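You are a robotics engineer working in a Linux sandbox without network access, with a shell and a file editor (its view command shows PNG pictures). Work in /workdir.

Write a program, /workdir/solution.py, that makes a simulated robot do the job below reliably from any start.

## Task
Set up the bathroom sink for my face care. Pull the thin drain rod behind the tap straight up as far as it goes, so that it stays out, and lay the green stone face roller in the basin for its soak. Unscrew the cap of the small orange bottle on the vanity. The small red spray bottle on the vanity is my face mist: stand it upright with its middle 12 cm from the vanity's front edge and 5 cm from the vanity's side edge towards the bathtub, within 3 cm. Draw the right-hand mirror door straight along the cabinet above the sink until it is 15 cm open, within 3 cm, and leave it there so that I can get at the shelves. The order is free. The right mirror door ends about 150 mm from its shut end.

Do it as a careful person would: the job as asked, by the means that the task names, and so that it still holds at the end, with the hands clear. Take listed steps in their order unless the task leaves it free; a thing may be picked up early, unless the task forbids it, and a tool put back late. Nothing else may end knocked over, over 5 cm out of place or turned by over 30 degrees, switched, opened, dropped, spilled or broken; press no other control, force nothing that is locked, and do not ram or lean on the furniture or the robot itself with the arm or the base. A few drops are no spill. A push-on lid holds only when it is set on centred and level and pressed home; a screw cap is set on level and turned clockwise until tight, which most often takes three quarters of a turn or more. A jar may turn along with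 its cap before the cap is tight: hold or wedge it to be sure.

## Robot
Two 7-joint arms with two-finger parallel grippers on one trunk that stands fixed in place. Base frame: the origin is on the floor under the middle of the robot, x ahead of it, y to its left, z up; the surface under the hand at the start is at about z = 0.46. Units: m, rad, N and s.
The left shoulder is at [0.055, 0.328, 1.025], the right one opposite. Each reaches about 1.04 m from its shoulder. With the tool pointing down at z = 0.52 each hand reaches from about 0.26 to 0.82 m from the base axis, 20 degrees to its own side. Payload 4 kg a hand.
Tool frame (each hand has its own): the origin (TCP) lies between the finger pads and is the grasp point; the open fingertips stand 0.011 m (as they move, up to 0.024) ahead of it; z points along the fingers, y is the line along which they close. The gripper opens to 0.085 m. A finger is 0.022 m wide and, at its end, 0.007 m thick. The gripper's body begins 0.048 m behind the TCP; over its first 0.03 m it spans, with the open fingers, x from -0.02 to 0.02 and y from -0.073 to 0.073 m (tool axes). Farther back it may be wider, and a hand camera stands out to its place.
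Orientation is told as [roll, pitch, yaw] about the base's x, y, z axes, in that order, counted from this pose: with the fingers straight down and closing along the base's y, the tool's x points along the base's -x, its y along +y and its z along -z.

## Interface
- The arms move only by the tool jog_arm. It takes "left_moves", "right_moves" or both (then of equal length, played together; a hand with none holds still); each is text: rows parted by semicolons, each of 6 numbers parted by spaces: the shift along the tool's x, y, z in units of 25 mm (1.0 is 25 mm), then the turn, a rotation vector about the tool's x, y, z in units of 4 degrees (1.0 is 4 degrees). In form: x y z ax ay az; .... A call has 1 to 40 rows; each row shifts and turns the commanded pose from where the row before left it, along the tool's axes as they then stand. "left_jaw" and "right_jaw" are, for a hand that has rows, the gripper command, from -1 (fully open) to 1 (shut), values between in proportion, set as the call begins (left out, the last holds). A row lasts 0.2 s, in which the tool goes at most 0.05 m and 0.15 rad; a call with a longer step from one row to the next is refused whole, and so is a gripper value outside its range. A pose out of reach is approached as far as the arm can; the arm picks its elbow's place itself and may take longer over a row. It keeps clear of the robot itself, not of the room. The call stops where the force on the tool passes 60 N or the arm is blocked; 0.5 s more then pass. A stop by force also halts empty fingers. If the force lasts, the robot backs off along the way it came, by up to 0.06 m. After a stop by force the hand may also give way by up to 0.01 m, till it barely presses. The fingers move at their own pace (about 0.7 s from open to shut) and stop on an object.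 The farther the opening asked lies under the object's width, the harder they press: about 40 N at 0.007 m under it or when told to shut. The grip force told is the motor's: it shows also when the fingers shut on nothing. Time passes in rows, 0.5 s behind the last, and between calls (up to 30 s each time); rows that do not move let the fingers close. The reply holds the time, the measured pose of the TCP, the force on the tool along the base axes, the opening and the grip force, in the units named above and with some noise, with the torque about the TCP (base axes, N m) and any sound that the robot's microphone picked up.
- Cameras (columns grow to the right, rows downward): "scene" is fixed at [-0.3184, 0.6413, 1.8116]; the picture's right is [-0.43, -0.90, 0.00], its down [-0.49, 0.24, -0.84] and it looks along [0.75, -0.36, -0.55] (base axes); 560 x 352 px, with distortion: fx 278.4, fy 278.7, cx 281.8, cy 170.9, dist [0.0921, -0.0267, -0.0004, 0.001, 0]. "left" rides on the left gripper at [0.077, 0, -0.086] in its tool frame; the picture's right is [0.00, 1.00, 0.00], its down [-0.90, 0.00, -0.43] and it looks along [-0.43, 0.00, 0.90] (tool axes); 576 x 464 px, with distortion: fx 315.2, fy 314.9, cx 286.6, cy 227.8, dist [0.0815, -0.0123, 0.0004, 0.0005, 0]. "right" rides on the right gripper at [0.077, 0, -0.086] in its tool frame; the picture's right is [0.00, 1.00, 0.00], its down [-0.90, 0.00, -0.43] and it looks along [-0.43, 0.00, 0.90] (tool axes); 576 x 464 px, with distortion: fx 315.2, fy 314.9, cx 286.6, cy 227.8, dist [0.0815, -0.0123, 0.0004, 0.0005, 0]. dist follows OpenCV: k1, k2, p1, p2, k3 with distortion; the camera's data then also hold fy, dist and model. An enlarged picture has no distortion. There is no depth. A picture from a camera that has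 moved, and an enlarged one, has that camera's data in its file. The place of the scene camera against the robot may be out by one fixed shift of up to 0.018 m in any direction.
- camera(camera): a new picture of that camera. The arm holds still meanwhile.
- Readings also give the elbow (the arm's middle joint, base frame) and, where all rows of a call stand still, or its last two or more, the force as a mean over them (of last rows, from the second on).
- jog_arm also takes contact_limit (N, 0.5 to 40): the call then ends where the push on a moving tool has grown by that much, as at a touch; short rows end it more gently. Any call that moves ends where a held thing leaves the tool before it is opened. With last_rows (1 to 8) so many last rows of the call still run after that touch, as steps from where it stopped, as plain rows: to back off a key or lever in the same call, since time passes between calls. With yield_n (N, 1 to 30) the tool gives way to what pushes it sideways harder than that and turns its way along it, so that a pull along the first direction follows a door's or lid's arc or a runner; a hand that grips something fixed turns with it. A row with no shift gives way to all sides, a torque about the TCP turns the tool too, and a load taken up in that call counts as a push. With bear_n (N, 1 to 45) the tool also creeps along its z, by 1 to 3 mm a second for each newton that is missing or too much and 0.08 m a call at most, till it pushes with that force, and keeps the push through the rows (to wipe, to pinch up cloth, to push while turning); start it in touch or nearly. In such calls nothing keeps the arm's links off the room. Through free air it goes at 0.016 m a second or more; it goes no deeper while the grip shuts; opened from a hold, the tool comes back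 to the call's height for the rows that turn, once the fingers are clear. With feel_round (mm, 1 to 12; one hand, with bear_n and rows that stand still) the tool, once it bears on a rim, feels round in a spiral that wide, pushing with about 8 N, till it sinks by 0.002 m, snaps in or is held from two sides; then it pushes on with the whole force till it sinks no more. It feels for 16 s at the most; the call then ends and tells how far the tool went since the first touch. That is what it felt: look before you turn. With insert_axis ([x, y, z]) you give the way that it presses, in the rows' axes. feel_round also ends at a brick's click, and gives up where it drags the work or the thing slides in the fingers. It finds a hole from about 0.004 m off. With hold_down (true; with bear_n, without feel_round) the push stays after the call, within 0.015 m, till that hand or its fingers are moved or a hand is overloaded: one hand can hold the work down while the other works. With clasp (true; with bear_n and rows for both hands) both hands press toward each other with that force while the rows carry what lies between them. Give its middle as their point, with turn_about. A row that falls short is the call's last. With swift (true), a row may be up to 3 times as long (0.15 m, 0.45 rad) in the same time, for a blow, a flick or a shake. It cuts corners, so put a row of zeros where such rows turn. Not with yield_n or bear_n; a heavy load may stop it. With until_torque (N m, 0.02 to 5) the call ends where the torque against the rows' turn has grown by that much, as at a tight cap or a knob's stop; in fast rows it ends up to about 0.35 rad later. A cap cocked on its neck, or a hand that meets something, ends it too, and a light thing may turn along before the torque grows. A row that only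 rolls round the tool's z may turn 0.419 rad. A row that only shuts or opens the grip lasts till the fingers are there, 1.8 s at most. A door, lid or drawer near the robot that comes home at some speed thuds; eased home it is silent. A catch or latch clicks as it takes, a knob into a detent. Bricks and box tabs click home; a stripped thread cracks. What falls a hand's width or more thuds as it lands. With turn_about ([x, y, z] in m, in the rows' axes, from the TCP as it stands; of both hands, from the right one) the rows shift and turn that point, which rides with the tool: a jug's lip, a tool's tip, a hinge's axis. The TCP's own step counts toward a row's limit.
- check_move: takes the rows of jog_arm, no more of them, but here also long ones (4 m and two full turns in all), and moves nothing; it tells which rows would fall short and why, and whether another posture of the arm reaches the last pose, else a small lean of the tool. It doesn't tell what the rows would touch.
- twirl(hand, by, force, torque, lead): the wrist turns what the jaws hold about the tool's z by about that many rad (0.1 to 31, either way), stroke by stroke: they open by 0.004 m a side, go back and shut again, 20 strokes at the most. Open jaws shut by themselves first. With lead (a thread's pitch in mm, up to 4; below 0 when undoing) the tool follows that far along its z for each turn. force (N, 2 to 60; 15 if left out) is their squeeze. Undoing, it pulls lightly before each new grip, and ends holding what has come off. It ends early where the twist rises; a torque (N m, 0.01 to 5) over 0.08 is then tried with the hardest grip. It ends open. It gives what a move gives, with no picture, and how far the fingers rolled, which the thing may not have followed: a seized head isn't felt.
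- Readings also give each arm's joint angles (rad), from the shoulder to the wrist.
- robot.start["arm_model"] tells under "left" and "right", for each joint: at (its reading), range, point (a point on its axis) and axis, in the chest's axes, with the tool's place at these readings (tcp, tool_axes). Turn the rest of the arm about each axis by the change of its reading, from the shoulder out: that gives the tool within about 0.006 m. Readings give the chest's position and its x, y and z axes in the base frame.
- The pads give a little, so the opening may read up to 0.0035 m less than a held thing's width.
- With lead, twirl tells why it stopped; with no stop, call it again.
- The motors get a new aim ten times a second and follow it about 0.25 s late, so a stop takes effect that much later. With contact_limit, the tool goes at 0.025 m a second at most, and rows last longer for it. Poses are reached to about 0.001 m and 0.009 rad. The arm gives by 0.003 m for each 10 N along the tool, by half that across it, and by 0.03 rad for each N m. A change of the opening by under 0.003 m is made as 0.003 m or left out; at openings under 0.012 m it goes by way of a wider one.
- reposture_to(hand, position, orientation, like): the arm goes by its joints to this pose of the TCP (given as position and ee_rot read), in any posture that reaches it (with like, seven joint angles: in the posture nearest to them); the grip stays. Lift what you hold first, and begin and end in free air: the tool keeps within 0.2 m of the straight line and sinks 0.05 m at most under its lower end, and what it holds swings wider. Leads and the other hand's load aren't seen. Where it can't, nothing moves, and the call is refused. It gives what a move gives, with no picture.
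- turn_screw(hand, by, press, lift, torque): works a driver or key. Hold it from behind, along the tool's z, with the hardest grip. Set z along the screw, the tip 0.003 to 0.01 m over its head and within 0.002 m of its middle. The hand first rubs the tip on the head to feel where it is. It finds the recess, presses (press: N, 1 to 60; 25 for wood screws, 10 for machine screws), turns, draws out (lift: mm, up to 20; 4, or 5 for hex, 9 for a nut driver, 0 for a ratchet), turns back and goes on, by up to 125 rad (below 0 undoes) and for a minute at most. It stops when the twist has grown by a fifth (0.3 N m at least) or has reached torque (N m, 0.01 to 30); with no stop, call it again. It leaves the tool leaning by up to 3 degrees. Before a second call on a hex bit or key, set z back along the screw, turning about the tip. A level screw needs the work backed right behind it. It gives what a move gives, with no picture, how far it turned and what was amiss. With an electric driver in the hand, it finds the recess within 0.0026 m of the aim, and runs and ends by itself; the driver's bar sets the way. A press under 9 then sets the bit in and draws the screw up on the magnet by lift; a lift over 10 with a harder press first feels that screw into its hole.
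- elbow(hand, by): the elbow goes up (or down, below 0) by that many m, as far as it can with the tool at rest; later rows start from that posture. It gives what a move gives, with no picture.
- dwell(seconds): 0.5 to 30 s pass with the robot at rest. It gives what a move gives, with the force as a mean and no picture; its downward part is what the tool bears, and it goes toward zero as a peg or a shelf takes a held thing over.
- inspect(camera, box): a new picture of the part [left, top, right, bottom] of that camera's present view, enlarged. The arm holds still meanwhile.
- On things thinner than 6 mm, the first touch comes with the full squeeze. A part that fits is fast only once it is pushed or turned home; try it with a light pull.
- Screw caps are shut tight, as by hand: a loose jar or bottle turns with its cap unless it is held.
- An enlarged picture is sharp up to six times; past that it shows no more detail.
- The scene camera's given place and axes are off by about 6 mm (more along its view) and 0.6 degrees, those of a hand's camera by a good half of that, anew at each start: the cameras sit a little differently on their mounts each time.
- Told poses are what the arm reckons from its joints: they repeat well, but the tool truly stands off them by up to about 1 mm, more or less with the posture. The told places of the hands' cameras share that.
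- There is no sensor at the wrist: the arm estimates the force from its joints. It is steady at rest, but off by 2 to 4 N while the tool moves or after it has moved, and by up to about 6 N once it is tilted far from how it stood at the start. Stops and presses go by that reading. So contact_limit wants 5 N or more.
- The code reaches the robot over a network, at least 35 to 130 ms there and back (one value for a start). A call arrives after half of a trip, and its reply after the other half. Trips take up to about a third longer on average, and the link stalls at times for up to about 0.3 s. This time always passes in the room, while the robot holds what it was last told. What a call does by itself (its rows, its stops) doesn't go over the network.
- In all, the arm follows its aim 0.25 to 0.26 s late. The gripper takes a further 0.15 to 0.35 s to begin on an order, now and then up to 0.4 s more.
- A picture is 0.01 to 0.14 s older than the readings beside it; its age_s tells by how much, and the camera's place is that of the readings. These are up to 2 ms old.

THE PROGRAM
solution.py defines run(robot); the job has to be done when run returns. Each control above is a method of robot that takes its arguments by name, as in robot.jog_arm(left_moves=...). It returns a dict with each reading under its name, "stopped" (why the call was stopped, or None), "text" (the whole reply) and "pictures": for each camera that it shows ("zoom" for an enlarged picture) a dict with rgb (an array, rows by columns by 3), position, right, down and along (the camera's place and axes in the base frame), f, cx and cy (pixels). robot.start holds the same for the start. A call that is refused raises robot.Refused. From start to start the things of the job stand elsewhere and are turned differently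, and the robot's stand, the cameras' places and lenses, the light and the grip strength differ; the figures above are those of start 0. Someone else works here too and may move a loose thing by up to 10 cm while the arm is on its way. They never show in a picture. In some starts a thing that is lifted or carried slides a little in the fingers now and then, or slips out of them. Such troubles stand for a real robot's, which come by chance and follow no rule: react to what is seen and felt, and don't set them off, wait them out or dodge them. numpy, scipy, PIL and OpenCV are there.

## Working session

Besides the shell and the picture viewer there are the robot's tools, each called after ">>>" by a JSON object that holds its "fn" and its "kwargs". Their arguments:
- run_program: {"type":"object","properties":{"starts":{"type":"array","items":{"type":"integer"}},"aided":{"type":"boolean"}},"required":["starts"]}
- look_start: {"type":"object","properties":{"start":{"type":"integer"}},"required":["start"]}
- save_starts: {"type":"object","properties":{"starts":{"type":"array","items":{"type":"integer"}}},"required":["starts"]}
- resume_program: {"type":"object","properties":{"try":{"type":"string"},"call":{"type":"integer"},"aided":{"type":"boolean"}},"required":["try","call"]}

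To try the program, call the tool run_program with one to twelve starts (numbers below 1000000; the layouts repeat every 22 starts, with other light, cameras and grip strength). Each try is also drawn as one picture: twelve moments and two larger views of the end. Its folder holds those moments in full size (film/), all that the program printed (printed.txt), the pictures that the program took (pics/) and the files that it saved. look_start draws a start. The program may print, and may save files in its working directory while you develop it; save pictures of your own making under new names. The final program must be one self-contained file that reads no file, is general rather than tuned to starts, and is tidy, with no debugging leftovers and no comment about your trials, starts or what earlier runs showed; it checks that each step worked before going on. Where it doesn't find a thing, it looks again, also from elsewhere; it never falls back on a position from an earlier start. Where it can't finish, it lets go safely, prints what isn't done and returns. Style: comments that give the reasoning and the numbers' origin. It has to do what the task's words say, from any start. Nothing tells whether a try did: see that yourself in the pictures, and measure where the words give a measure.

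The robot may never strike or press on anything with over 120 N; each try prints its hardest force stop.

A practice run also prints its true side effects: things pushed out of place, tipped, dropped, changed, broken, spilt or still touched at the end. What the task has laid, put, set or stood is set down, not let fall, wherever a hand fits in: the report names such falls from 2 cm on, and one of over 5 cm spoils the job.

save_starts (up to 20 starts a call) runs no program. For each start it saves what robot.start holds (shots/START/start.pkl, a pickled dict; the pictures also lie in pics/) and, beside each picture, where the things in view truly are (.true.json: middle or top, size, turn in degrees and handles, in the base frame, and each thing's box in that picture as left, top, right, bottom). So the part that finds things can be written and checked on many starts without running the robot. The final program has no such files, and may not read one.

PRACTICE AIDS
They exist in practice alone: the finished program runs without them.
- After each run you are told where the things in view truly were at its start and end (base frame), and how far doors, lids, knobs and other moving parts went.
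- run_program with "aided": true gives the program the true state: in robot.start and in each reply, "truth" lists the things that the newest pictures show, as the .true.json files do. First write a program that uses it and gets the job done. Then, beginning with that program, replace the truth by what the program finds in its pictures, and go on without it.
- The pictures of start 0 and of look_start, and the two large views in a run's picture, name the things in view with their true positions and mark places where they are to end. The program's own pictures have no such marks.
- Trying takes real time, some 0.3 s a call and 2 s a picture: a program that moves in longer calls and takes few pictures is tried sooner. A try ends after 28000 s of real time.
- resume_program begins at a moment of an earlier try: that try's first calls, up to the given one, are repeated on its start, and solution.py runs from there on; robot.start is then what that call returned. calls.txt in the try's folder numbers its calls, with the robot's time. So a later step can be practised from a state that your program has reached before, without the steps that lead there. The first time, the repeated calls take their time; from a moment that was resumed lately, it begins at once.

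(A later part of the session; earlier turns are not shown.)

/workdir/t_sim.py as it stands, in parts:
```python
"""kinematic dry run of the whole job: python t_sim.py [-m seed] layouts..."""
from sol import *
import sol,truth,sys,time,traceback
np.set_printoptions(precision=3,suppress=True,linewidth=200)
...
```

>>> {"fn": "run_program", "kwargs": {"starts": [74,76,78,81,82,84,85,87]}}

```text
start 74: the program ran to its end; ended at 380 s after 233 calls; force stops 0; side effects: none; picture: runs/038_start74/film.png
truly, at the start (base frame, m): pop-up drain rod middle [0.796, 0.445, 0.879], slid to -0.0 (shut 0.0, open 0.02); jade face roller middle [0.417, 0.287, 0.838], turned -104.0 degrees; bathroom sink top [0.595, 0.432, 0.706], turned 0.0 degrees; right mirror door middle [0.757, 0.369, 1.505], slid to 0.0 (shut 0.0, open 0.27); travel shower gel middle [0.489, 0.163, 0.869], turned 82.0 degrees; face mist bottle middle [0.646, 0.715, 0.87], turned -70.0 degrees; vanity far corner top [0.47, 0.705, 0.829], turned 0.0 degrees; travel shower gel cap middle [0.489, 0.163, 0.907], turned 82.0 degrees; air freshener can middle [0.676, -0.268, 1.305], turned -89.0 degrees; mousse can middle [0.677, -0.201, 1.3], turned -101.0 degrees; hair dryer middle [0.688, -0.386, 1.005], turned -90.0 degrees; body lotion bottle middle [0.697, -0.441, 1.293], turned -80.0 degrees; fuchsia lipstick cap middle [0.685, -0.1, 1.02], turned 0.0 degrees; fuchsia lipstick middle [0.685, -0.1, 0.995], turned 0.0 degrees; water spray trigger middle [0.723, 0.185, 0.96], turned to -0.0 degrees (shut 0.0, open 22.0); spray starch can middle [0.744, -0.265, 1.31], turned -92.0 degrees
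truly, at the end (base frame, m): pop-up drain rod middle [0.796, 0.445, 0.899], slid to 0.02 (shut 0.0, open 0.02); jade face roller middle [0.578, 0.428, 0.718], turned -90.0 degrees; bathroom sink top [0.595, 0.432, 0.706], turned 0.0 degrees; right mirror door middle [0.757, 0.517, 1.505], slid to 0.1484 (shut 0.0, open 0.27); travel shower gel middle [0.489, 0.163, 0.869], turned 82.0 degrees; face mist bottle middle [0.478, 0.704, 0.87], turned -70.0 degrees; vanity far corner top [0.47, 0.705, 0.829], turned 0.0 degrees; air freshener can middle [0.676, -0.268, 1.305], turned -89.0 degrees; beard wash pump middle [0.783, 0.275, 0.997], slid to -0.0 (shut 0.0, open 0.014); hand soap pump middle [0.69, 0.653, 0.997], slid to -0.0 (shut 0.0, open 0.014); mousse can middle [0.677, -0.201, 1.3], turned -101.0 degrees; hair dryer middle [0.688, -0.386, 1.005], turned -90.0 degrees; body lotion bottle middle [0.697, -0.441, 1.293], turned -80.0 degrees; water spray trigger middle [0.723, 0.185, 0.96], turned to -0.0 degrees (shut 0.0, open 22.0); curling iron plug middle [0.848, 0.245, 1.07], turned -90.0 degrees; cold sink handle middle [0.763, 0.384, 0.888], turned to 0.0 degrees (shut 0.0, open 70.0)
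truly, parts that move: pop-up drain rod slides from 0 (shut) to 20 (open) mm: -0 at the start, -0 to 20 on the way, 20 at the end; right mirror door slides from 0 (shut) to 270 (open) mm: 0 at the start, 0 to 148.4 on the way, 148.4 at the end; water spray trigger turns from 0 (shut) to 22 (open) degrees: -0 at the start, -0 to -0 on the way, -0 at the end; beard wash pump slides from 0 (shut) to 14 (open) mm: -0 at the start, -0 to -0 on the way, -0 at the end; hand soap pump slides from 0 (shut) to 14 (open) mm: -0 at the start, -0 to -0 on the way, -0 at the end; cold sink handle turns from 0 (shut) to 70 (open) degrees: 0 at the start, 0 to 0 on the way, 0 at the end; hot sink handle turns from 0 (shut) to 70 (open) degrees: 0 at the start, 0 to 0 on the way, 0 at the end; body lotion pump slides from 0 (shut) to 14 (open) mm: -0 at the start, -0 to -0 on the way, -0 at the end
All is done.

start 76: the program ran to its end; ended at 428 s after 291 calls; force stops 0; side effects: none; picture: runs/038_start76/film.png
truly, at the start (base frame, m): pop-up drain rod middle [0.849, 0.489, 0.879], slid to -0.0 (shut 0.0, open 0.02); jade face roller middle [0.738, 0.083, 0.838], turned 135.0 degrees; bathroom sink top [0.716, 0.337, 0.706], turned 45.0 degrees; right mirror door middle [0.875, 0.407, 1.505], slid to 0.0 (shut 0.0, open 0.27); travel shower gel middle [0.9, 0.114, 0.869], turned 18.0 degrees; face mist bottle middle [0.552, 0.573, 0.87], turned -25.0 degrees; vanity far corner top [0.435, 0.442, 0.829], turned 45.0 degrees; hand soap pump middle [0.627, 0.561, 0.997], slid to -0.0 (shut 0.0, open 0.014); face mist spray button middle [0.552, 0.573, 0.919], slid to -0.0 (shut 0.0, open 0.005); body lotion pump middle [0.623, 0.646, 1.047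], slid to -0.0 (shut 0.0, open 0.014); hand soap bottle middle [0.626, 0.57, 0.899], turned 5.0 degrees
truly, at the end (base frame, m): pop-up drain rod middle [0.849, 0.489, 0.899], slid to 0.02 (shut 0.0, open 0.02); jade face roller middle [0.702, 0.327, 0.718], turned 134.0 degrees; bathroom sink top [0.716, 0.337, 0.706], turned 45.0 degrees; right mirror door middle [0.77, 0.513, 1.505], slid to 0.1493 (shut 0.0, open 0.27); travel shower gel middle [0.902, 0.114, 0.869], turned 13.0 degrees; face mist bottle middle [0.441, 0.446, 0.87], turned 35.0 degrees; vanity far corner top [0.435, 0.442, 0.829], turned 45.0 degrees; hand soap pump middle [0.627, 0.561, 0.997], slid to -0.0 (shut 0.0, open 0.014); travel sun lotion middle [0.894, 0.463, 1.365], turned -37.0 degrees; travel shampoo middle [0.926, 0.427, 1.365], turned -54.0 degrees; travel sun lotion cap middle [0.894, 0.463, 1.403], turned -37.0 degrees; travel shampoo cap middle [0.926, 0.427, 1.403], turned -54.0 degrees; face mist spray button middle [0.441, 0.446, 0.919], slid to -0.0 (shut 0.0, open 0.005); beard wash pump middle [0.96, 0.36, 0.997], slid to -0.0 (shut 0.0, open 0.014); body lotion pump middle [0.623, 0.646, 1.047], slid to -0.0 (shut 0.0, open 0.014); travel shower gel cap middle [0.629, 0.145, 0.837], turned 53.0 degrees
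truly, parts that move: pop-up drain rod slides from 0 (shut) to 20 (open) mm: -0 at the start, -0 to 20 on the way, 20 at the end; right mirror door slides from 0 (shut) to 270 (open) mm: 0 at the start, 0 to 149.3 on the way, 149.3 at the end; hand soap pump slides from 0 (shut) to 14 (open) mm: -0 at the start, -0 to -0 on the way, -0 at the end; face mist spray button slides from 0 (shut) to 5 (open) mm: -0 at the start, -0 to -0 on the way, -0 at the end; body lotion pump slides from 0 (shut) to 14 (open) mm: -0 at the start, -0 to -0 on the way, -0 at the end; beard wash pump slides from 0 (shut) to 14 (open) mm: -0 at the start, -0 to -0 on the way, -0 at the end; water spray trigger turns from 0 (shut) to 22 (open) degrees: -0 at the start, -0 to -0 on the way, -0 at the end; cold sink handle turns from 0 (shut) to 70 (open) degrees: 0 at the start, 0 to 0 on the way, 0 at the end
All is done.

start 78: the program ran to its end; ended at 436 s after 290 calls; force stops 0; side effects: none; picture: runs/038_start78/film.png
truly, at the start (base frame, m): pop-up drain rod middle [0.849, 0.489, 0.879], slid to -0.0 (shut 0.0, open 0.02); jade face roller middle [0.731, 0.078, 0.838], turned 166.0 degrees; bathroom sink top [0.716, 0.337, 0.706], turned 45.0 degrees; right mirror door middle [0.875, 0.407, 1.505], slid to 0.0 (shut 0.0, open 0.27); travel shower gel middle [0.857, 0.11, 0.869], turned -25.0 degrees; face mist bottle middle [0.552, 0.573, 0.87], turned -25.0 degrees; vanity far corner top [0.435, 0.442, 0.829], turned 45.0 degrees; hand soap pump middle [0.627, 0.561, 0.997], slid to -0.0 (shut 0.0, open 0.014); face mist spray button middle [0.552, 0.573, 0.919], slid to -0.0 (shut 0.0, open 0.005); body lotion pump middle [0.623, 0.646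, 1.047], slid to -0.0 (shut 0.0, open 0.014); hand soap bottle middle [0.626, 0.57, 0.899], turned 5.0 degrees
truly, at the end (base frame, m): pop-up drain rod middle [0.849, 0.489, 0.899], slid to 0.02 (shut 0.0, open 0.02); jade face roller middle [0.7, 0.325, 0.719], turned 134.0 degrees; bathroom sink top [0.716, 0.337, 0.706], turned 45.0 degrees; right mirror door middle [0.772, 0.51, 1.505], slid to 0.146 (shut 0.0, open 0.27); travel shower gel middle [0.86, 0.11, 0.869], turned -25.0 degrees; face mist bottle middle [0.44, 0.447, 0.87], turned 3.0 degrees; vanity far corner top [0.435, 0.442, 0.829], turned 45.0 degrees; travel sun lotion middle [0.894, 0.463, 1.365], turned -37.0 degrees; hand soap pump middle [0.627, 0.561, 0.997], slid to -0.0 (shut 0.0, open 0.014); travel shampoo middle [0.926, 0.427, 1.365], turned -54.0 degrees; travel sun lotion cap middle [0.894, 0.463, 1.403], turned -37.0 degrees; travel shampoo cap middle [0.926, 0.427, 1.403], turned -54.0 degrees; beard wash pump middle [0.96, 0.36, 0.997], slid to -0.0 (shut 0.0, open 0.014); travel shower gel cap middle [0.627, 0.143, 0.837], turned 26.0 degrees; hair dryer plug middle [1.025, 0.382, 1.156], turned -45.0 degrees; face mist spray button middle [0.44, 0.447, 0.919], slid to -0.0 (shut 0.0, open 0.005)
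truly, parts that move: pop-up drain rod slides from 0 (shut) to 20 (open) mm: -0 at the start, -0 to 20 on the way, 20 at the end; right mirror door slides from 0 (shut) to 270 (open) mm: 0 at the start, 0 to 146.1 on the way, 146 at the end; hand soap pump slides from 0 (shut) to 14 (open) mm: -0 at the start, -0 to -0 on the way, -0 at the end; face mist spray button slides from 0 (shut) to 5 (open) mm: -0 at the start, -0 to -0 on the way, -0 at the end; body lotion pump slides from 0 (shut) to 14 (open) mm: -0 at the start, -0 to -0 on the way, -0 at the end; beard wash pump slides from 0 (shut) to 14 (open) mm: -0 at the start, -0 to -0 on the way, -0 at the end; water spray trigger turns from 0 (shut) to 22 (open) degrees: -0 at the start, -0 to -0 on the way, -0 at the end; cold sink handle turns from 0 (shut) to 70 (open) degrees: 0 at the start, 0 to 0 on the way, 0 at the end
All is done.

start 81: the program ran to its end; ended at 383 s after 255 calls; force stops 0; side effects: none; picture: runs/038_start81/film.png
truly, at the start (base frame, m): pop-up drain rod middle [0.779, 0.559, 0.879], slid to -0.0 (shut 0.0, open 0.02); jade face roller middle [0.619, 0.157, 0.838], turned -9.0 degrees; bathroom sink top [0.646, 0.408, 0.706], turned 45.0 degrees; right mirror door middle [0.805, 0.478, 1.505], slid to 0.0 (shut 0.0, open 0.27); travel shower gel middle [0.797, 0.152, 0.869], turned 70.0 degrees; face mist bottle middle [0.482, 0.644, 0.87], turned -25.0 degrees; vanity far corner top [0.364, 0.513, 0.829], turned 45.0 degrees; hand soap pump middle [0.557, 0.631, 0.997], slid to -0.0 (shut 0.0, open 0.014); face mist spray button middle [0.482, 0.644, 0.919], slid to -0.0 (shut 0.0, open 0.005); hand soap bottle middle [0.556, 0.641,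 0.899], turned 5.0 degrees; body lotion pump middle [0.553, 0.717, 1.047], slid to -0.0 (shut 0.0, open 0.014)
truly, at the end (base frame, m): pop-up drain rod middle [0.779, 0.559, 0.899], slid to 0.02 (shut 0.0, open 0.02); jade face roller middle [0.634, 0.393, 0.718], turned -45.0 degrees; bathroom sink top [0.646, 0.408, 0.706], turned 45.0 degrees; right mirror door middle [0.701, 0.582, 1.505], slid to 0.147 (shut 0.0, open 0.27); travel shower gel middle [0.797, 0.152, 0.869], turned 82.0 degrees; face mist bottle middle [0.371, 0.517, 0.87], turned 35.0 degrees; vanity far corner top [0.364, 0.513, 0.829], turned 45.0 degrees; travel hair mask middle [0.786, 0.57, 1.365], turned -34.0 degrees; travel sun lotion middle [0.823, 0.534, 1.365], turned -37.0 degrees; travel shampoo middle [0.855, 0.498, 1.365], turned -54.0 degrees; hand soap pump middle [0.557, 0.631, 0.997], slid to -0.0 (shut 0.0, open 0.014); travel hair mask cap middle [0.786, 0.57, 1.403], turned -34.0 degrees; travel sun lotion cap middle [0.823, 0.534, 1.403], turned -37.0 degrees; beard wash pump middle [0.889, 0.43, 0.997], slid to -0.0 (shut 0.0, open 0.014); travel shampoo cap middle [0.855, 0.498, 1.403], turned -54.0 degrees; hair dryer plug middle [0.954, 0.452, 1.156], turned -45.0 degrees
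truly, parts that move: pop-up drain rod slides from 0 (shut) to 20 (open) mm: -0 at the start, -0 to 20 on the way, 20 at the end; right mirror door slides from 0 (shut) to 270 (open) mm: 0 at the start, 0 to 147 on the way, 147 at the end; hand soap pump slides from 0 (shut) to 14 (open) mm: -0 at the start, -0 to -0 on the way, -0 at the end; face mist spray button slides from 0 (shut) to 5 (open) mm: -0 at the start, -0 to -0 on the way, -0 at the end; body lotion pump slides from 0 (shut) to 14 (open) mm: -0 at the start, -0 to -0 on the way, -0 at the end; beard wash pump slides from 0 (shut) to 14 (open) mm: -0 at the start, -0 to -0 on the way, -0 at the end; cold sink handle turns from 0 (shut) to 70 (open) degrees: 0 at the start, 0 to 0 on the way, 0 at the end; hot sink handle turns from 0 (shut) to 70 (open) degrees: 0 at the start, 0 to 0 on the way, 0 at the end
All is done.

start 82: the program ran to its end; ended at 359 s after 233 calls; force stops 0; side effects: none; picture: runs/038_start82/film.png
truly, at the start (base frame, m): pop-up drain rod middle [0.796, 0.445, 0.879], slid to -0.0 (shut 0.0, open 0.02); jade face roller middle [0.43, 0.237, 0.838], turned 90.0 degrees; bathroom sink top [0.595, 0.432, 0.706], turned 0.0 degrees; right mirror door middle [0.757, 0.369, 1.505], slid to 0.0 (shut 0.0, open 0.27); travel shower gel middle [0.485, 0.204, 0.869], turned 117.0 degrees; face mist bottle middle [0.646, 0.715, 0.87], turned -70.0 degrees; vanity far corner top [0.47, 0.705, 0.829], turned 0.0 degrees; travel shower gel cap middle [0.485, 0.204, 0.907], turned 117.0 degrees; air freshener can middle [0.676, -0.268, 1.305], turned -89.0 degrees; mousse can middle [0.677, -0.201, 1.3], turned -101.0 degrees; hair dryer middle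 [0.688, -0.386, 1.005], turned -90.0 degrees; body lotion bottle middle [0.697, -0.441, 1.293], turned -80.0 degrees; foot balm tube middle [0.674, -0.539, 1.282], turned -77.0 degrees; fuchsia lipstick cap middle [0.685, -0.1, 1.02], turned 0.0 degrees; fuchsia lipstick middle [0.685, -0.1, 0.995], turned 0.0 degrees; water spray trigger middle [0.723, 0.185, 0.96], turned to -0.0 degrees (shut 0.0, open 22.0)
truly, at the end (base frame, m): pop-up drain rod middle [0.796, 0.445, 0.899], slid to 0.02 (shut 0.0, open 0.02); jade face roller middle [0.574, 0.429, 0.719], turned 90.0 degrees; bathroom sink top [0.595, 0.432, 0.706], turned 0.0 degrees; right mirror door middle [0.757, 0.518, 1.505], slid to 0.1492 (shut 0.0, open 0.27); travel shower gel middle [0.485, 0.204, 0.869], turned 116.0 degrees; face mist bottle middle [0.476, 0.703, 0.87], turned -70.0 degrees; vanity far corner top [0.47, 0.705, 0.829], turned 0.0 degrees; air freshener can middle [0.676, -0.268, 1.305], turned -89.0 degrees; hand soap pump middle [0.69, 0.653, 0.997], slid to -0.0 (shut 0.0, open 0.014); beard wash pump middle [0.783, 0.275, 0.997], slid to -0.0 (shut 0.0, open 0.014); mousse can middle [0.677, -0.201, 1.3], turned -101.0 degrees; hair dryer middle [0.688, -0.386, 1.005], turned -90.0 degrees; body lotion bottle middle [0.697, -0.441, 1.293], turned -80.0 degrees; foot balm tube middle [0.674, -0.539, 1.282], turned -77.0 degrees; travel shower gel cap middle [0.451, 0.263, 0.837], turned -142.0 degrees; water spray trigger middle [0.723, 0.185, 0.96], turned to -0.0 degrees (shut 0.0, open 22.0)
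truly, parts that move: pop-up drain rod slides from 0 (shut) to 20 (open) mm: -0 at the start, -0 to 20 on the way, 20 at the end; right mirror door slides from 0 (shut) to 270 (open) mm: 0 at the start, 0 to 149.2 on the way, 149.2 at the end; water spray trigger turns from 0 (shut) to 22 (open) degrees: -0 at the start, -0 to -0 on the way, -0 at the end; beard wash pump slides from 0 (shut) to 14 (open) mm: -0 at the start, -0 to -0 on the way, -0 at the end; hand soap pump slides from 0 (shut) to 14 (open) mm: -0 at the start, -0 to -0 on the way, -0 at the end; cold sink handle turns from 0 (shut) to 70 (open) degrees: 0 at the start, 0 to 0 on the way, 0 at the end; body lotion pump slides from 0 (shut) to 14 (open) mm: -0 at the start, -0 to -0 on the way, -0 at the end; hot sink handle turns from 0 (shut) to 70 (open) degrees: 0 at the start, 0 to 0 on the way, 0 at the end
All is done.

start 84: the program ran to its end; ended at 443 s after 296 calls; force stops 0; side effects: none; picture: runs/038_start84/film.png
truly, at the start (base frame, m): jade face roller middle [0.529, 0.263, 0.838], turned 131.0 degrees; bathroom sink top [0.575, 0.479, 0.706], turned 45.0 degrees; right mirror door middle [0.734, 0.549, 1.505], slid to 0.0 (shut 0.0, open 0.27); travel shower gel middle [0.689, 0.241, 0.869], turned -122.0 degrees; face mist bottle middle [0.411, 0.715, 0.87], turned -25.0 degrees; vanity far corner top [0.293, 0.583, 0.829], turned 45.0 degrees; shower curtain middle [0.269, 0.918, 1.027], its own corners [[0.141, 0.832, 0.2], [0.402, 1.036, 0.193], [0.341, 1.069, 1.85], [0.17, 0.898, 1.85]], 4% lying open; face mist spray button middle [0.411, 0.715, 0.919], slid to -0.0 (shut 0.0, open 0.005); hand soap pump middle [0.486, 0.702, 0.997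], slid to -0.0 (shut 0.0, open 0.014); body lotion pump middle [0.482, 0.788, 1.047], slid to -0.0 (shut 0.0, open 0.014); hand soap bottle middle [0.485, 0.711, 0.899], turned 5.0 degrees; body lotion bottle middle [0.486, 0.793, 0.924], turned -40.0 degrees
truly, at the end (base frame, m): pop-up drain rod middle [0.708, 0.63, 0.899], slid to 0.02 (shut 0.0, open 0.02); jade face roller middle [0.564, 0.467, 0.718], turned 135.0 degrees; bathroom sink top [0.575, 0.479, 0.706], turned 45.0 degrees; right mirror door middle [0.63, 0.652, 1.505], slid to 0.1468 (shut 0.0, open 0.27); travel shower gel middle [0.69, 0.241, 0.869], turned -126.0 degrees; face mist bottle middle [0.301, 0.588, 0.87], turned -25.0 degrees; vanity far corner top [0.293, 0.583, 0.829], turned 45.0 degrees; travel sun lotion middle [0.753, 0.604, 1.365], turned -37.0 degrees; travel shampoo middle [0.784, 0.569, 1.365], turned -54.0 degrees; hand soap pump middle [0.486, 0.702, 0.997], slid to -0.0 (shut 0.0, open 0.014); travel sun lotion cap middle [0.753, 0.604, 1.403], turned -37.0 degrees; beard wash pump middle [0.819, 0.501, 0.997], slid to -0.0 (shut 0.0, open 0.014); travel shampoo cap middle [0.784, 0.569, 1.403], turned -54.0 degrees; hair dryer plug middle [0.884, 0.523, 1.156], turned -45.0 degrees; face mist spray button middle [0.301, 0.588, 0.919], slid to -0.0 (shut 0.0, open 0.005); water spray trigger middle [0.84, 0.395, 0.96], turned to -0.0 degrees (shut 0.0, open 22.0)
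truly, parts that move: right mirror door slides from 0 (shut) to 270 (open) mm: 0 at the start, 0 to 146.8 on the way, 146.8 at the end; face mist spray button slides from 0 (shut) to 5 (open) mm: -0 at the start, -0 to -0 on the way, -0 at the end; hand soap pump slides from 0 (shut) to 14 (open) mm: -0 at the start, -0 to -0 on the way, -0 at the end; body lotion pump slides from 0 (shut) to 14 (open) mm: -0 at the start, -0 to -0 on the way, -0 at the end; hot sink handle turns from 0 (shut) to 70 (open) degrees: 0 at the start, 0 to 0 on the way, 0 at the end; cold sink handle turns from 0 (shut) to 70 (open) degrees: 0 at the start, 0 to 0 on the way, 0 at the end; beard wash pump slides from 0 (shut) to 14 (open) mm: -0 at the start, -0 to -0 on the way, -0 at the end; water spray trigger turns from 0 (shut) to 22 (open) degrees: -0 at the start, -0 to -0 on the way, -0 at the end
All is done.

start 85: the program ran to its end; ended at 365 s after 227 calls; force stops 0; side effects: none; picture: runs/038_start85/film.png
truly, at the start (base frame, m): pop-up drain rod middle [0.846, 0.445, 0.879], slid to -0.0 (shut 0.0, open 0.02); jade face roller middle [0.485, 0.262, 0.838], turned 88.0 degrees; bathroom sink top [0.645, 0.432, 0.706], turned 0.0 degrees; right mirror door middle [0.807, 0.369, 1.505], slid to 0.0 (shut 0.0, open 0.27); travel shower gel middle [0.563, 0.197, 0.869], turned -178.0 degrees; face mist bottle middle [0.696, 0.715, 0.87], turned -70.0 degrees; vanity far corner top [0.52, 0.705, 0.829], turned 0.0 degrees; travel shower gel cap middle [0.563, 0.197, 0.907], turned -178.0 degrees; air freshener can middle [0.726, -0.268, 1.305], turned -89.0 degrees; hand sanitizer bottle middle [0.749, -0.352, 1.283], turned -80.0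 degrees; mousse can middle [0.727, -0.201, 1.3], turned -101.0 degrees; body lotion bottle middle [0.747, -0.441, 1.293], turned -80.0 degrees; hair dryer middle [0.738, -0.386, 1.005], turned -90.0 degrees; foot balm tube middle [0.724, -0.539, 1.282], turned -77.0 degrees; fuchsia lipstick cap middle [0.735, -0.1, 1.02], turned 0.0 degrees
truly, at the end (base frame, m): pop-up drain rod middle [0.846, 0.445, 0.899], slid to 0.02 (shut 0.0, open 0.02); jade face roller middle [0.629, 0.432, 0.718], turned 90.0 degrees; bathroom sink top [0.645, 0.432, 0.706], turned 0.0 degrees; right mirror door middle [0.807, 0.52, 1.505], slid to 0.1514 (shut 0.0, open 0.27); travel shower gel middle [0.563, 0.197, 0.869], turned -178.0 degrees; face mist bottle middle [0.527, 0.707, 0.87], turned -70.0 degrees; vanity far corner top [0.52, 0.705, 0.829], turned 0.0 degrees; beard wash pump middle [0.833, 0.275, 0.997], slid to -0.0 (shut 0.0, open 0.014); hand soap pump middle [0.74, 0.653, 0.997], slid to -0.0 (shut 0.0, open 0.014); hair dryer plug middle [0.895, 0.245, 1.156], turned -90.0 degrees; water spray trigger middle [0.773, 0.185, 0.96], turned to -0.0 degrees (shut 0.0, open 22.0); curling iron plug middle [0.898, 0.245, 1.07], turned -90.0 degrees; cold sink handle middle [0.813, 0.384, 0.888], turned to 0.0 degrees (shut 0.0, open 70.0); travel shower gel cap middle [0.513, 0.248, 0.837], turned -130.0 degrees; air freshener can middle [0.726, -0.268, 1.305], turned -89.0 degrees; hand sanitizer bottle middle [0.749, -0.352, 1.283], turned -80.0 degrees
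truly, parts that move: pop-up drain rod slides from 0 (shut) to 20 (open) mm: -0 at the start, -0 to 20 on the way, 20 at the end; right mirror door slides from 0 (shut) to 270 (open) mm: 0 at the start, 0 to 151.4 on the way, 151.4 at the end; water spray trigger turns from 0 (shut) to 22 (open) degrees: -0 at the start, -0 to -0 on the way, -0 at the end; beard wash pump slides from 0 (shut) to 14 (open) mm: -0 at the start, -0 to -0 on the way, -0 at the end; perfume spray button slides from 0 (shut) to 5 (open) mm: -0 at the start, -0 to -0 on the way, -0 at the end; curling iron switch slides from 0 (shut) to 12 (open) mm: 0 at the start, 0 to 0 on the way, 0 at the end; hand soap pump slides from 0 (shut) to 14 (open) mm: -0 at the start, -0 to -0 on the way, -0 at the end; body lotion pump slides from 0 (shut) to 14 (open) mm: -0 at the start, -0 to -0 on the way, -0 at the end
All is done.

start 87: the program ran to its end; ended at 426 s after 278 calls; force stops 0; side effects: none; picture: runs/038_start87/film.png
truly, at the start (base frame, m): pop-up drain rod middle [0.746, 0.445, 0.879], slid to -0.0 (shut 0.0, open 0.02); jade face roller middle [0.384, 0.266, 0.838], turned 82.0 degrees; bathroom sink top [0.545, 0.432, 0.706], turned 0.0 degrees; right mirror door middle [0.707, 0.369, 1.505], slid to 0.0 (shut 0.0, open 0.27); travel shower gel middle [0.429, 0.129, 0.869], turned 10.0 degrees; face mist bottle middle [0.596, 0.715, 0.87], turned -70.0 degrees; vanity far corner top [0.42, 0.705, 0.829], turned 0.0 degrees; hair dryer switch middle [0.627, -0.343, 1.021], slid to 0.0 (shut 0.0, open 0.018); travel shower gel cap middle [0.429, 0.129, 0.907], turned 10.0 degrees; hand sanitizer bottle middle [0.649, -0.352, 1.283], turned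 -80.0 degrees; air freshener can middle [0.626, -0.268, 1.305], turned -89.0 degrees; hair dryer middle [0.638, -0.386, 1.005], turned -90.0 degrees; body lotion bottle middle [0.647, -0.441, 1.293], turned -80.0 degrees; mousse can middle [0.627, -0.201, 1.3], turned -101.0 degrees; foot balm tube middle [0.624, -0.539, 1.282], turned -77.0 degrees; hand sanitizer pump middle [0.642, -0.354, 1.378], slid to -0.0 (shut 0.0, open 0.014)
truly, at the end (base frame, m): pop-up drain rod middle [0.746, 0.445, 0.899], slid to 0.02 (shut 0.0, open 0.02); jade face roller middle [0.527, 0.429, 0.718], turned 90.0 degrees; bathroom sink top [0.545, 0.432, 0.706], turned 0.0 degrees; right mirror door middle [0.707, 0.515, 1.505], slid to 0.1458 (shut 0.0, open 0.27); travel shower gel middle [0.429, 0.129, 0.869], turned 10.0 degrees; face mist bottle middle [0.429, 0.705, 0.87], turned -71.0 degrees; vanity far corner top [0.42, 0.705, 0.829], turned 0.0 degrees; hair dryer switch middle [0.627, -0.343, 1.021], slid to 0.0 (shut 0.0, open 0.018); hand sanitizer bottle middle [0.649, -0.352, 1.283], turned -80.0 degrees; air freshener can middle [0.626, -0.268, 1.305], turned -89.0 degrees; hair dryer middle [0.638, -0.386, 1.005], turned -90.0 degrees; body lotion bottle middle [0.647, -0.441, 1.293], turned -80.0 degrees; mousse can middle [0.627, -0.201, 1.3], turned -101.0 degrees; hand soap pump middle [0.64, 0.653, 0.997], slid to -0.0 (shut 0.0, open 0.014); foot balm tube middle [0.624, -0.539, 1.282], turned -77.0 degrees; hand sanitizer pump middle [0.642, -0.354, 1.378], slid to -0.0 (shut 0.0, open 0.014)
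truly, parts that move: pop-up drain rod slides from 0 (shut) to 20 (open) mm: -0 at the start, -0 to 20 on the way, 20 at the end; right mirror door slides from 0 (shut) to 270 (open) mm: 0 at the start, 0 to 145.8 on the way, 145.8 at the end; hair dryer switch slides from 0 (shut) to 18 (open) mm: 0 at the start, 0 to 0 on the way, 0 at the end; hand sanitizer pump slides from 0 (shut) to 14 (open) mm: -0 at the start, -0 to -0 on the way, -0 at the end; water spray trigger turns from 0 (shut) to 22 (open) degrees: -0 at the start, -0 to -0 on the way, -0 at the end; beard wash pump slides from 0 (shut) to 14 (open) mm: -0 at the start, -0 to -0 on the way, -0 at the end; hand soap pump slides from 0 (shut) to 14 (open) mm: -0 at the start, -0 to -0 on the way, -0 at the end; body lotion pump slides from 0 (shut) to 14 (open) mm: -0 at the start, -0 to -0 on the way, -0 at the end
All is done.
```

```bash
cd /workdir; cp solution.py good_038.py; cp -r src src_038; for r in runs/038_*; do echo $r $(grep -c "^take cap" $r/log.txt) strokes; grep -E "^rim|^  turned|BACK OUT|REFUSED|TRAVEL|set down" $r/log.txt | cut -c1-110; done
```

```text
runs/038_start74 4 strokes
set down True [ 0.0007 -0.0002  0.0212] [ 0.1 -0.4  2.1] 0.012
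set down True [0.0004 0.0002 0.0061] [ 0.9998 -1.7001  1.    ] 0.0336
rim 0.007 0.0224 [-0.1077 -0.2677  0.9357] [ 1.9996 -2.9002  1.    ]
  turned 0.022 [-0.107  -0.2679  0.9352] [-7.9996  3.601  36.9   ] []
set down True [-0.0006 -0.      0.0049] [ 0.6998 -1.3001  0.7   ] 0.0228
runs/038_start76 3 strokes
set down True [ 0.0004 -0.0003  0.0213] [-1.3438 -0.4942 -1.6   ] 0.012
set down True [-0.0001  0.0003  0.0058] [-0.1409  0.99    0.4   ] 0.0336
   BACK OUT gel 4 True
set down True [-0.0001  0.0003  0.0064] [-2.4749 -0.0693 -0.7   ] 0.0324
rim 0.008 0.0212 [-0.2003 -0.1277  0.9374] [-0.9906 -1.1308  0.1   ]
  turned 0.0212 [-0.2002 -0.1284  0.9357] [-4.7332  7.7102 36.    ] []
set down True [-0.0007 -0.0001  0.0054] [-0.9182  1.7683  1.3   ] 0.0223
set down True [ 0.0009 -0.0001  0.0061] [-0.2119  0.3537 -1.    ] 0.0315
runs/038_start78 3 strokes
set down True [0.0002 0.0005 0.0231] [-0.9067 -3.3269  0.4   ] 0.012
set down True [ 0.0001 -0.0002  0.0077] [-1.3384 -1.3486 -0.3   ] 0.0332
   BACK OUT gel 4 True
set down True [ 0.0003 -0.0001  0.0061] [-1.7605 -1.9159  2.2   ] 0.0324
   REFUSED left [ 0.049  0.511  0.471  0.815  2.513 -1.634 -2.122] [ 0.2048  0.7139  0.4643  0.6675  1.6373 -0
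rim 0.009 0.0228 [-0.2022 -0.128   0.9383] [ 0.0779 -1.9089  1.    ]
  turned 0.0228 [-0.2016 -0.129   0.9385] [-3.8333  3.9453 35.4   ] []
set down True [-0.0002 -0.0001  0.0048] [-1.0577 -0.7818  1.    ] 0.0228
set down True [0.0003 0.0001 0.006 ] [-3.8786 -2.7724  2.    ] 0.0324
runs/038_start81 3 strokes
set down True [-0.0002  0.0001  0.025 ] [ 0.992  -0.7042  1.    ] 0.012
set down True [ 0.0006 -0.0002  0.006 ] [-0.1385 -0.9904  2.3   ] 0.0336
set down True [0.0001 0.0002 0.0061] [ 0.0742 -1.2019  2.3   ] 0.0324
rim 0.009 0.0223 [-0.2006 -0.1909  0.9368] [ 1.77   -0.7726  1.6   ]
  turned 0.0216 [-0.1996 -0.1907  0.9356] [-3.7092 11.0201 36.2   ] []
set down True [0.0008 0.0002 0.0061] [-0.5644 -0.4259  3.1   ] 0.0228
set down True [-0.0005  0.0004  0.007 ] [ 0.7112 -1.4121  0.2   ] 0.0324
runs/038_start82 4 strokes
set down True [-0.      0.0007  0.0267] [0.3955 1.0018 1.6   ] 0.012
set down True [ 0.0002 -0.0002  0.0051] [-1.2964 -0.8058  1.7   ] 0.0336
rim 0.007 0.0225 [-0.1091 -0.2284  0.9358] [1.1919 1.8054 2.5   ]
  turned 0.0213 [-0.1084 -0.2271  0.9345] [-8.5246  5.4618 42.7   ] []
set down True [-0.0001 -0.0002  0.0042] [0.6969 0.7031 2.8   ] 0.0225
runs/038_start84 6 strokes
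set down True [ 0.0005 -0.0002  0.0189] [-0.0008  0.1414  0.8   ] 0.012
set down True [-0.      0.0002  0.0062] [-0.9258  1.197   1.8   ] 0.0348
   BACK OUT gel 0 True
rim 0.007 0.0224 [-0.0886 -0.2467  0.936 ] [-0.6344 -0.357  -0.5   ]
  turned 0.0229 [-0.0854 -0.2438  0.9232] [-0.3332  9.1907 21.3   ] []
rim 0.008 0.0224 [-0.089  -0.2484  0.9375] [ 0.7063  0.1453 -0.9   ]
  turned 0.0229 [-0.0866 -0.2459  0.9231] [ 2.8592  7.299  19.2   ] []
set down True [ 0.0003 -0.0002  0.0036] [-0.9188 -0.0757  1.7   ] 0.0229
runs/038_start85 3 strokes
set down True [ 0.0006 -0.001   0.0203] [-1.6012  0.5968  0.9   ] 0.012
set down True [0.     0.0002 0.0059] [-1.6014  0.6968  0.3   ] 0.0336
rim 0.008 0.0228 [-0.0839 -0.2361  0.9369] [-1.1002  0.0978  0.6   ]
  turned 0.0228 [-0.0832 -0.2364  0.9346] [-7.4026  1.2851 34.    ] []
set down True [-0.0006 -0.0002  0.005 ] [-0.4    -0.0008  1.5   ] 0.0228
runs/038_start87 4 strokes
set down True [-0.0001 -0.0002  0.0198] [0.2982 0.5011 2.9   ] 0.012
set down True [0.001  0.0002 0.0061] [0.7894 3.0028 3.2   ] 0.0336
rim 0.007 0.0225 [-0.1175 -0.302   0.9358] [-0.9007  0.1968 -0.1   ]
  turned 0.0228 [-0.1168 -0.3014  0.9226] [-4.3792 -5.9155 18.6   ] []
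rim 0.009 0.0219 [-0.117  -0.3017  0.9378] [-0.0855 -4.1003  0.7   ]
  turned 0.0219 [-0.1169 -0.3006  0.937 ] [-3.0679 -9.1109 35.9   ] []
set down True [ 0.0002 -0.      0.0039] [-2.3007  0.1919  0.1   ] 0.0228
```

View /workdir/runs/038_start81/film.png

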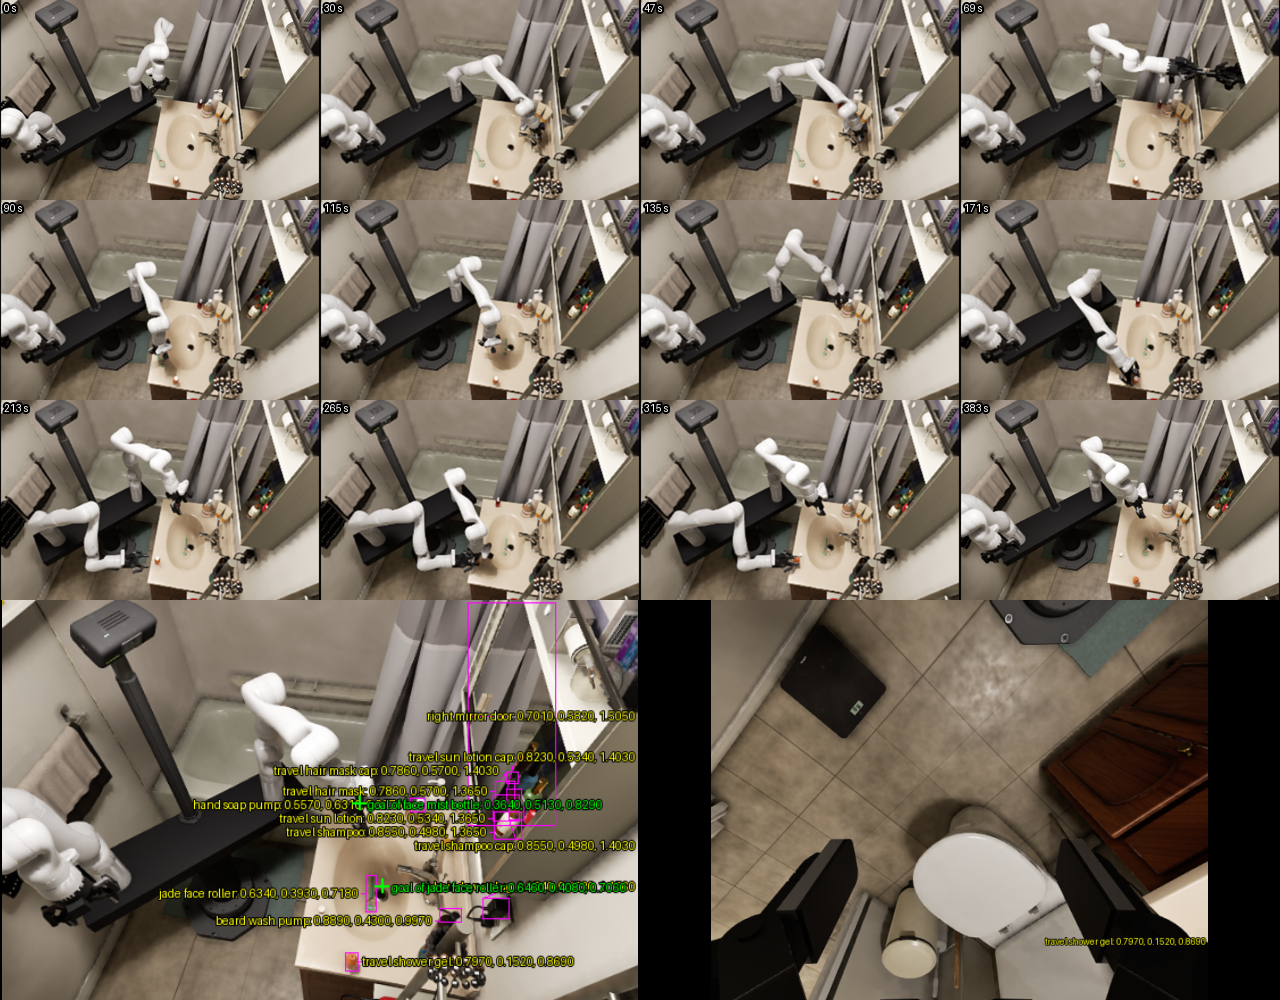

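```bash
cd /workdir && cp sol.py sol_bg.py && sed 's/^from sol import \*/from sol_bg import */; s/^import sol,truth/import sol_bg as sol,truth/' t_sim.py > t_simbg.py && (export OMP_NUM_THREADS=1 OPENBLAS_NUM_THREADS=1; nohup sh -c 'for s in 2 3 4; do python t_simbg.py -m $s $(seq 0 21); done' > v/bg.txt 2>&1 &) ; echo started
```

```text
started
```

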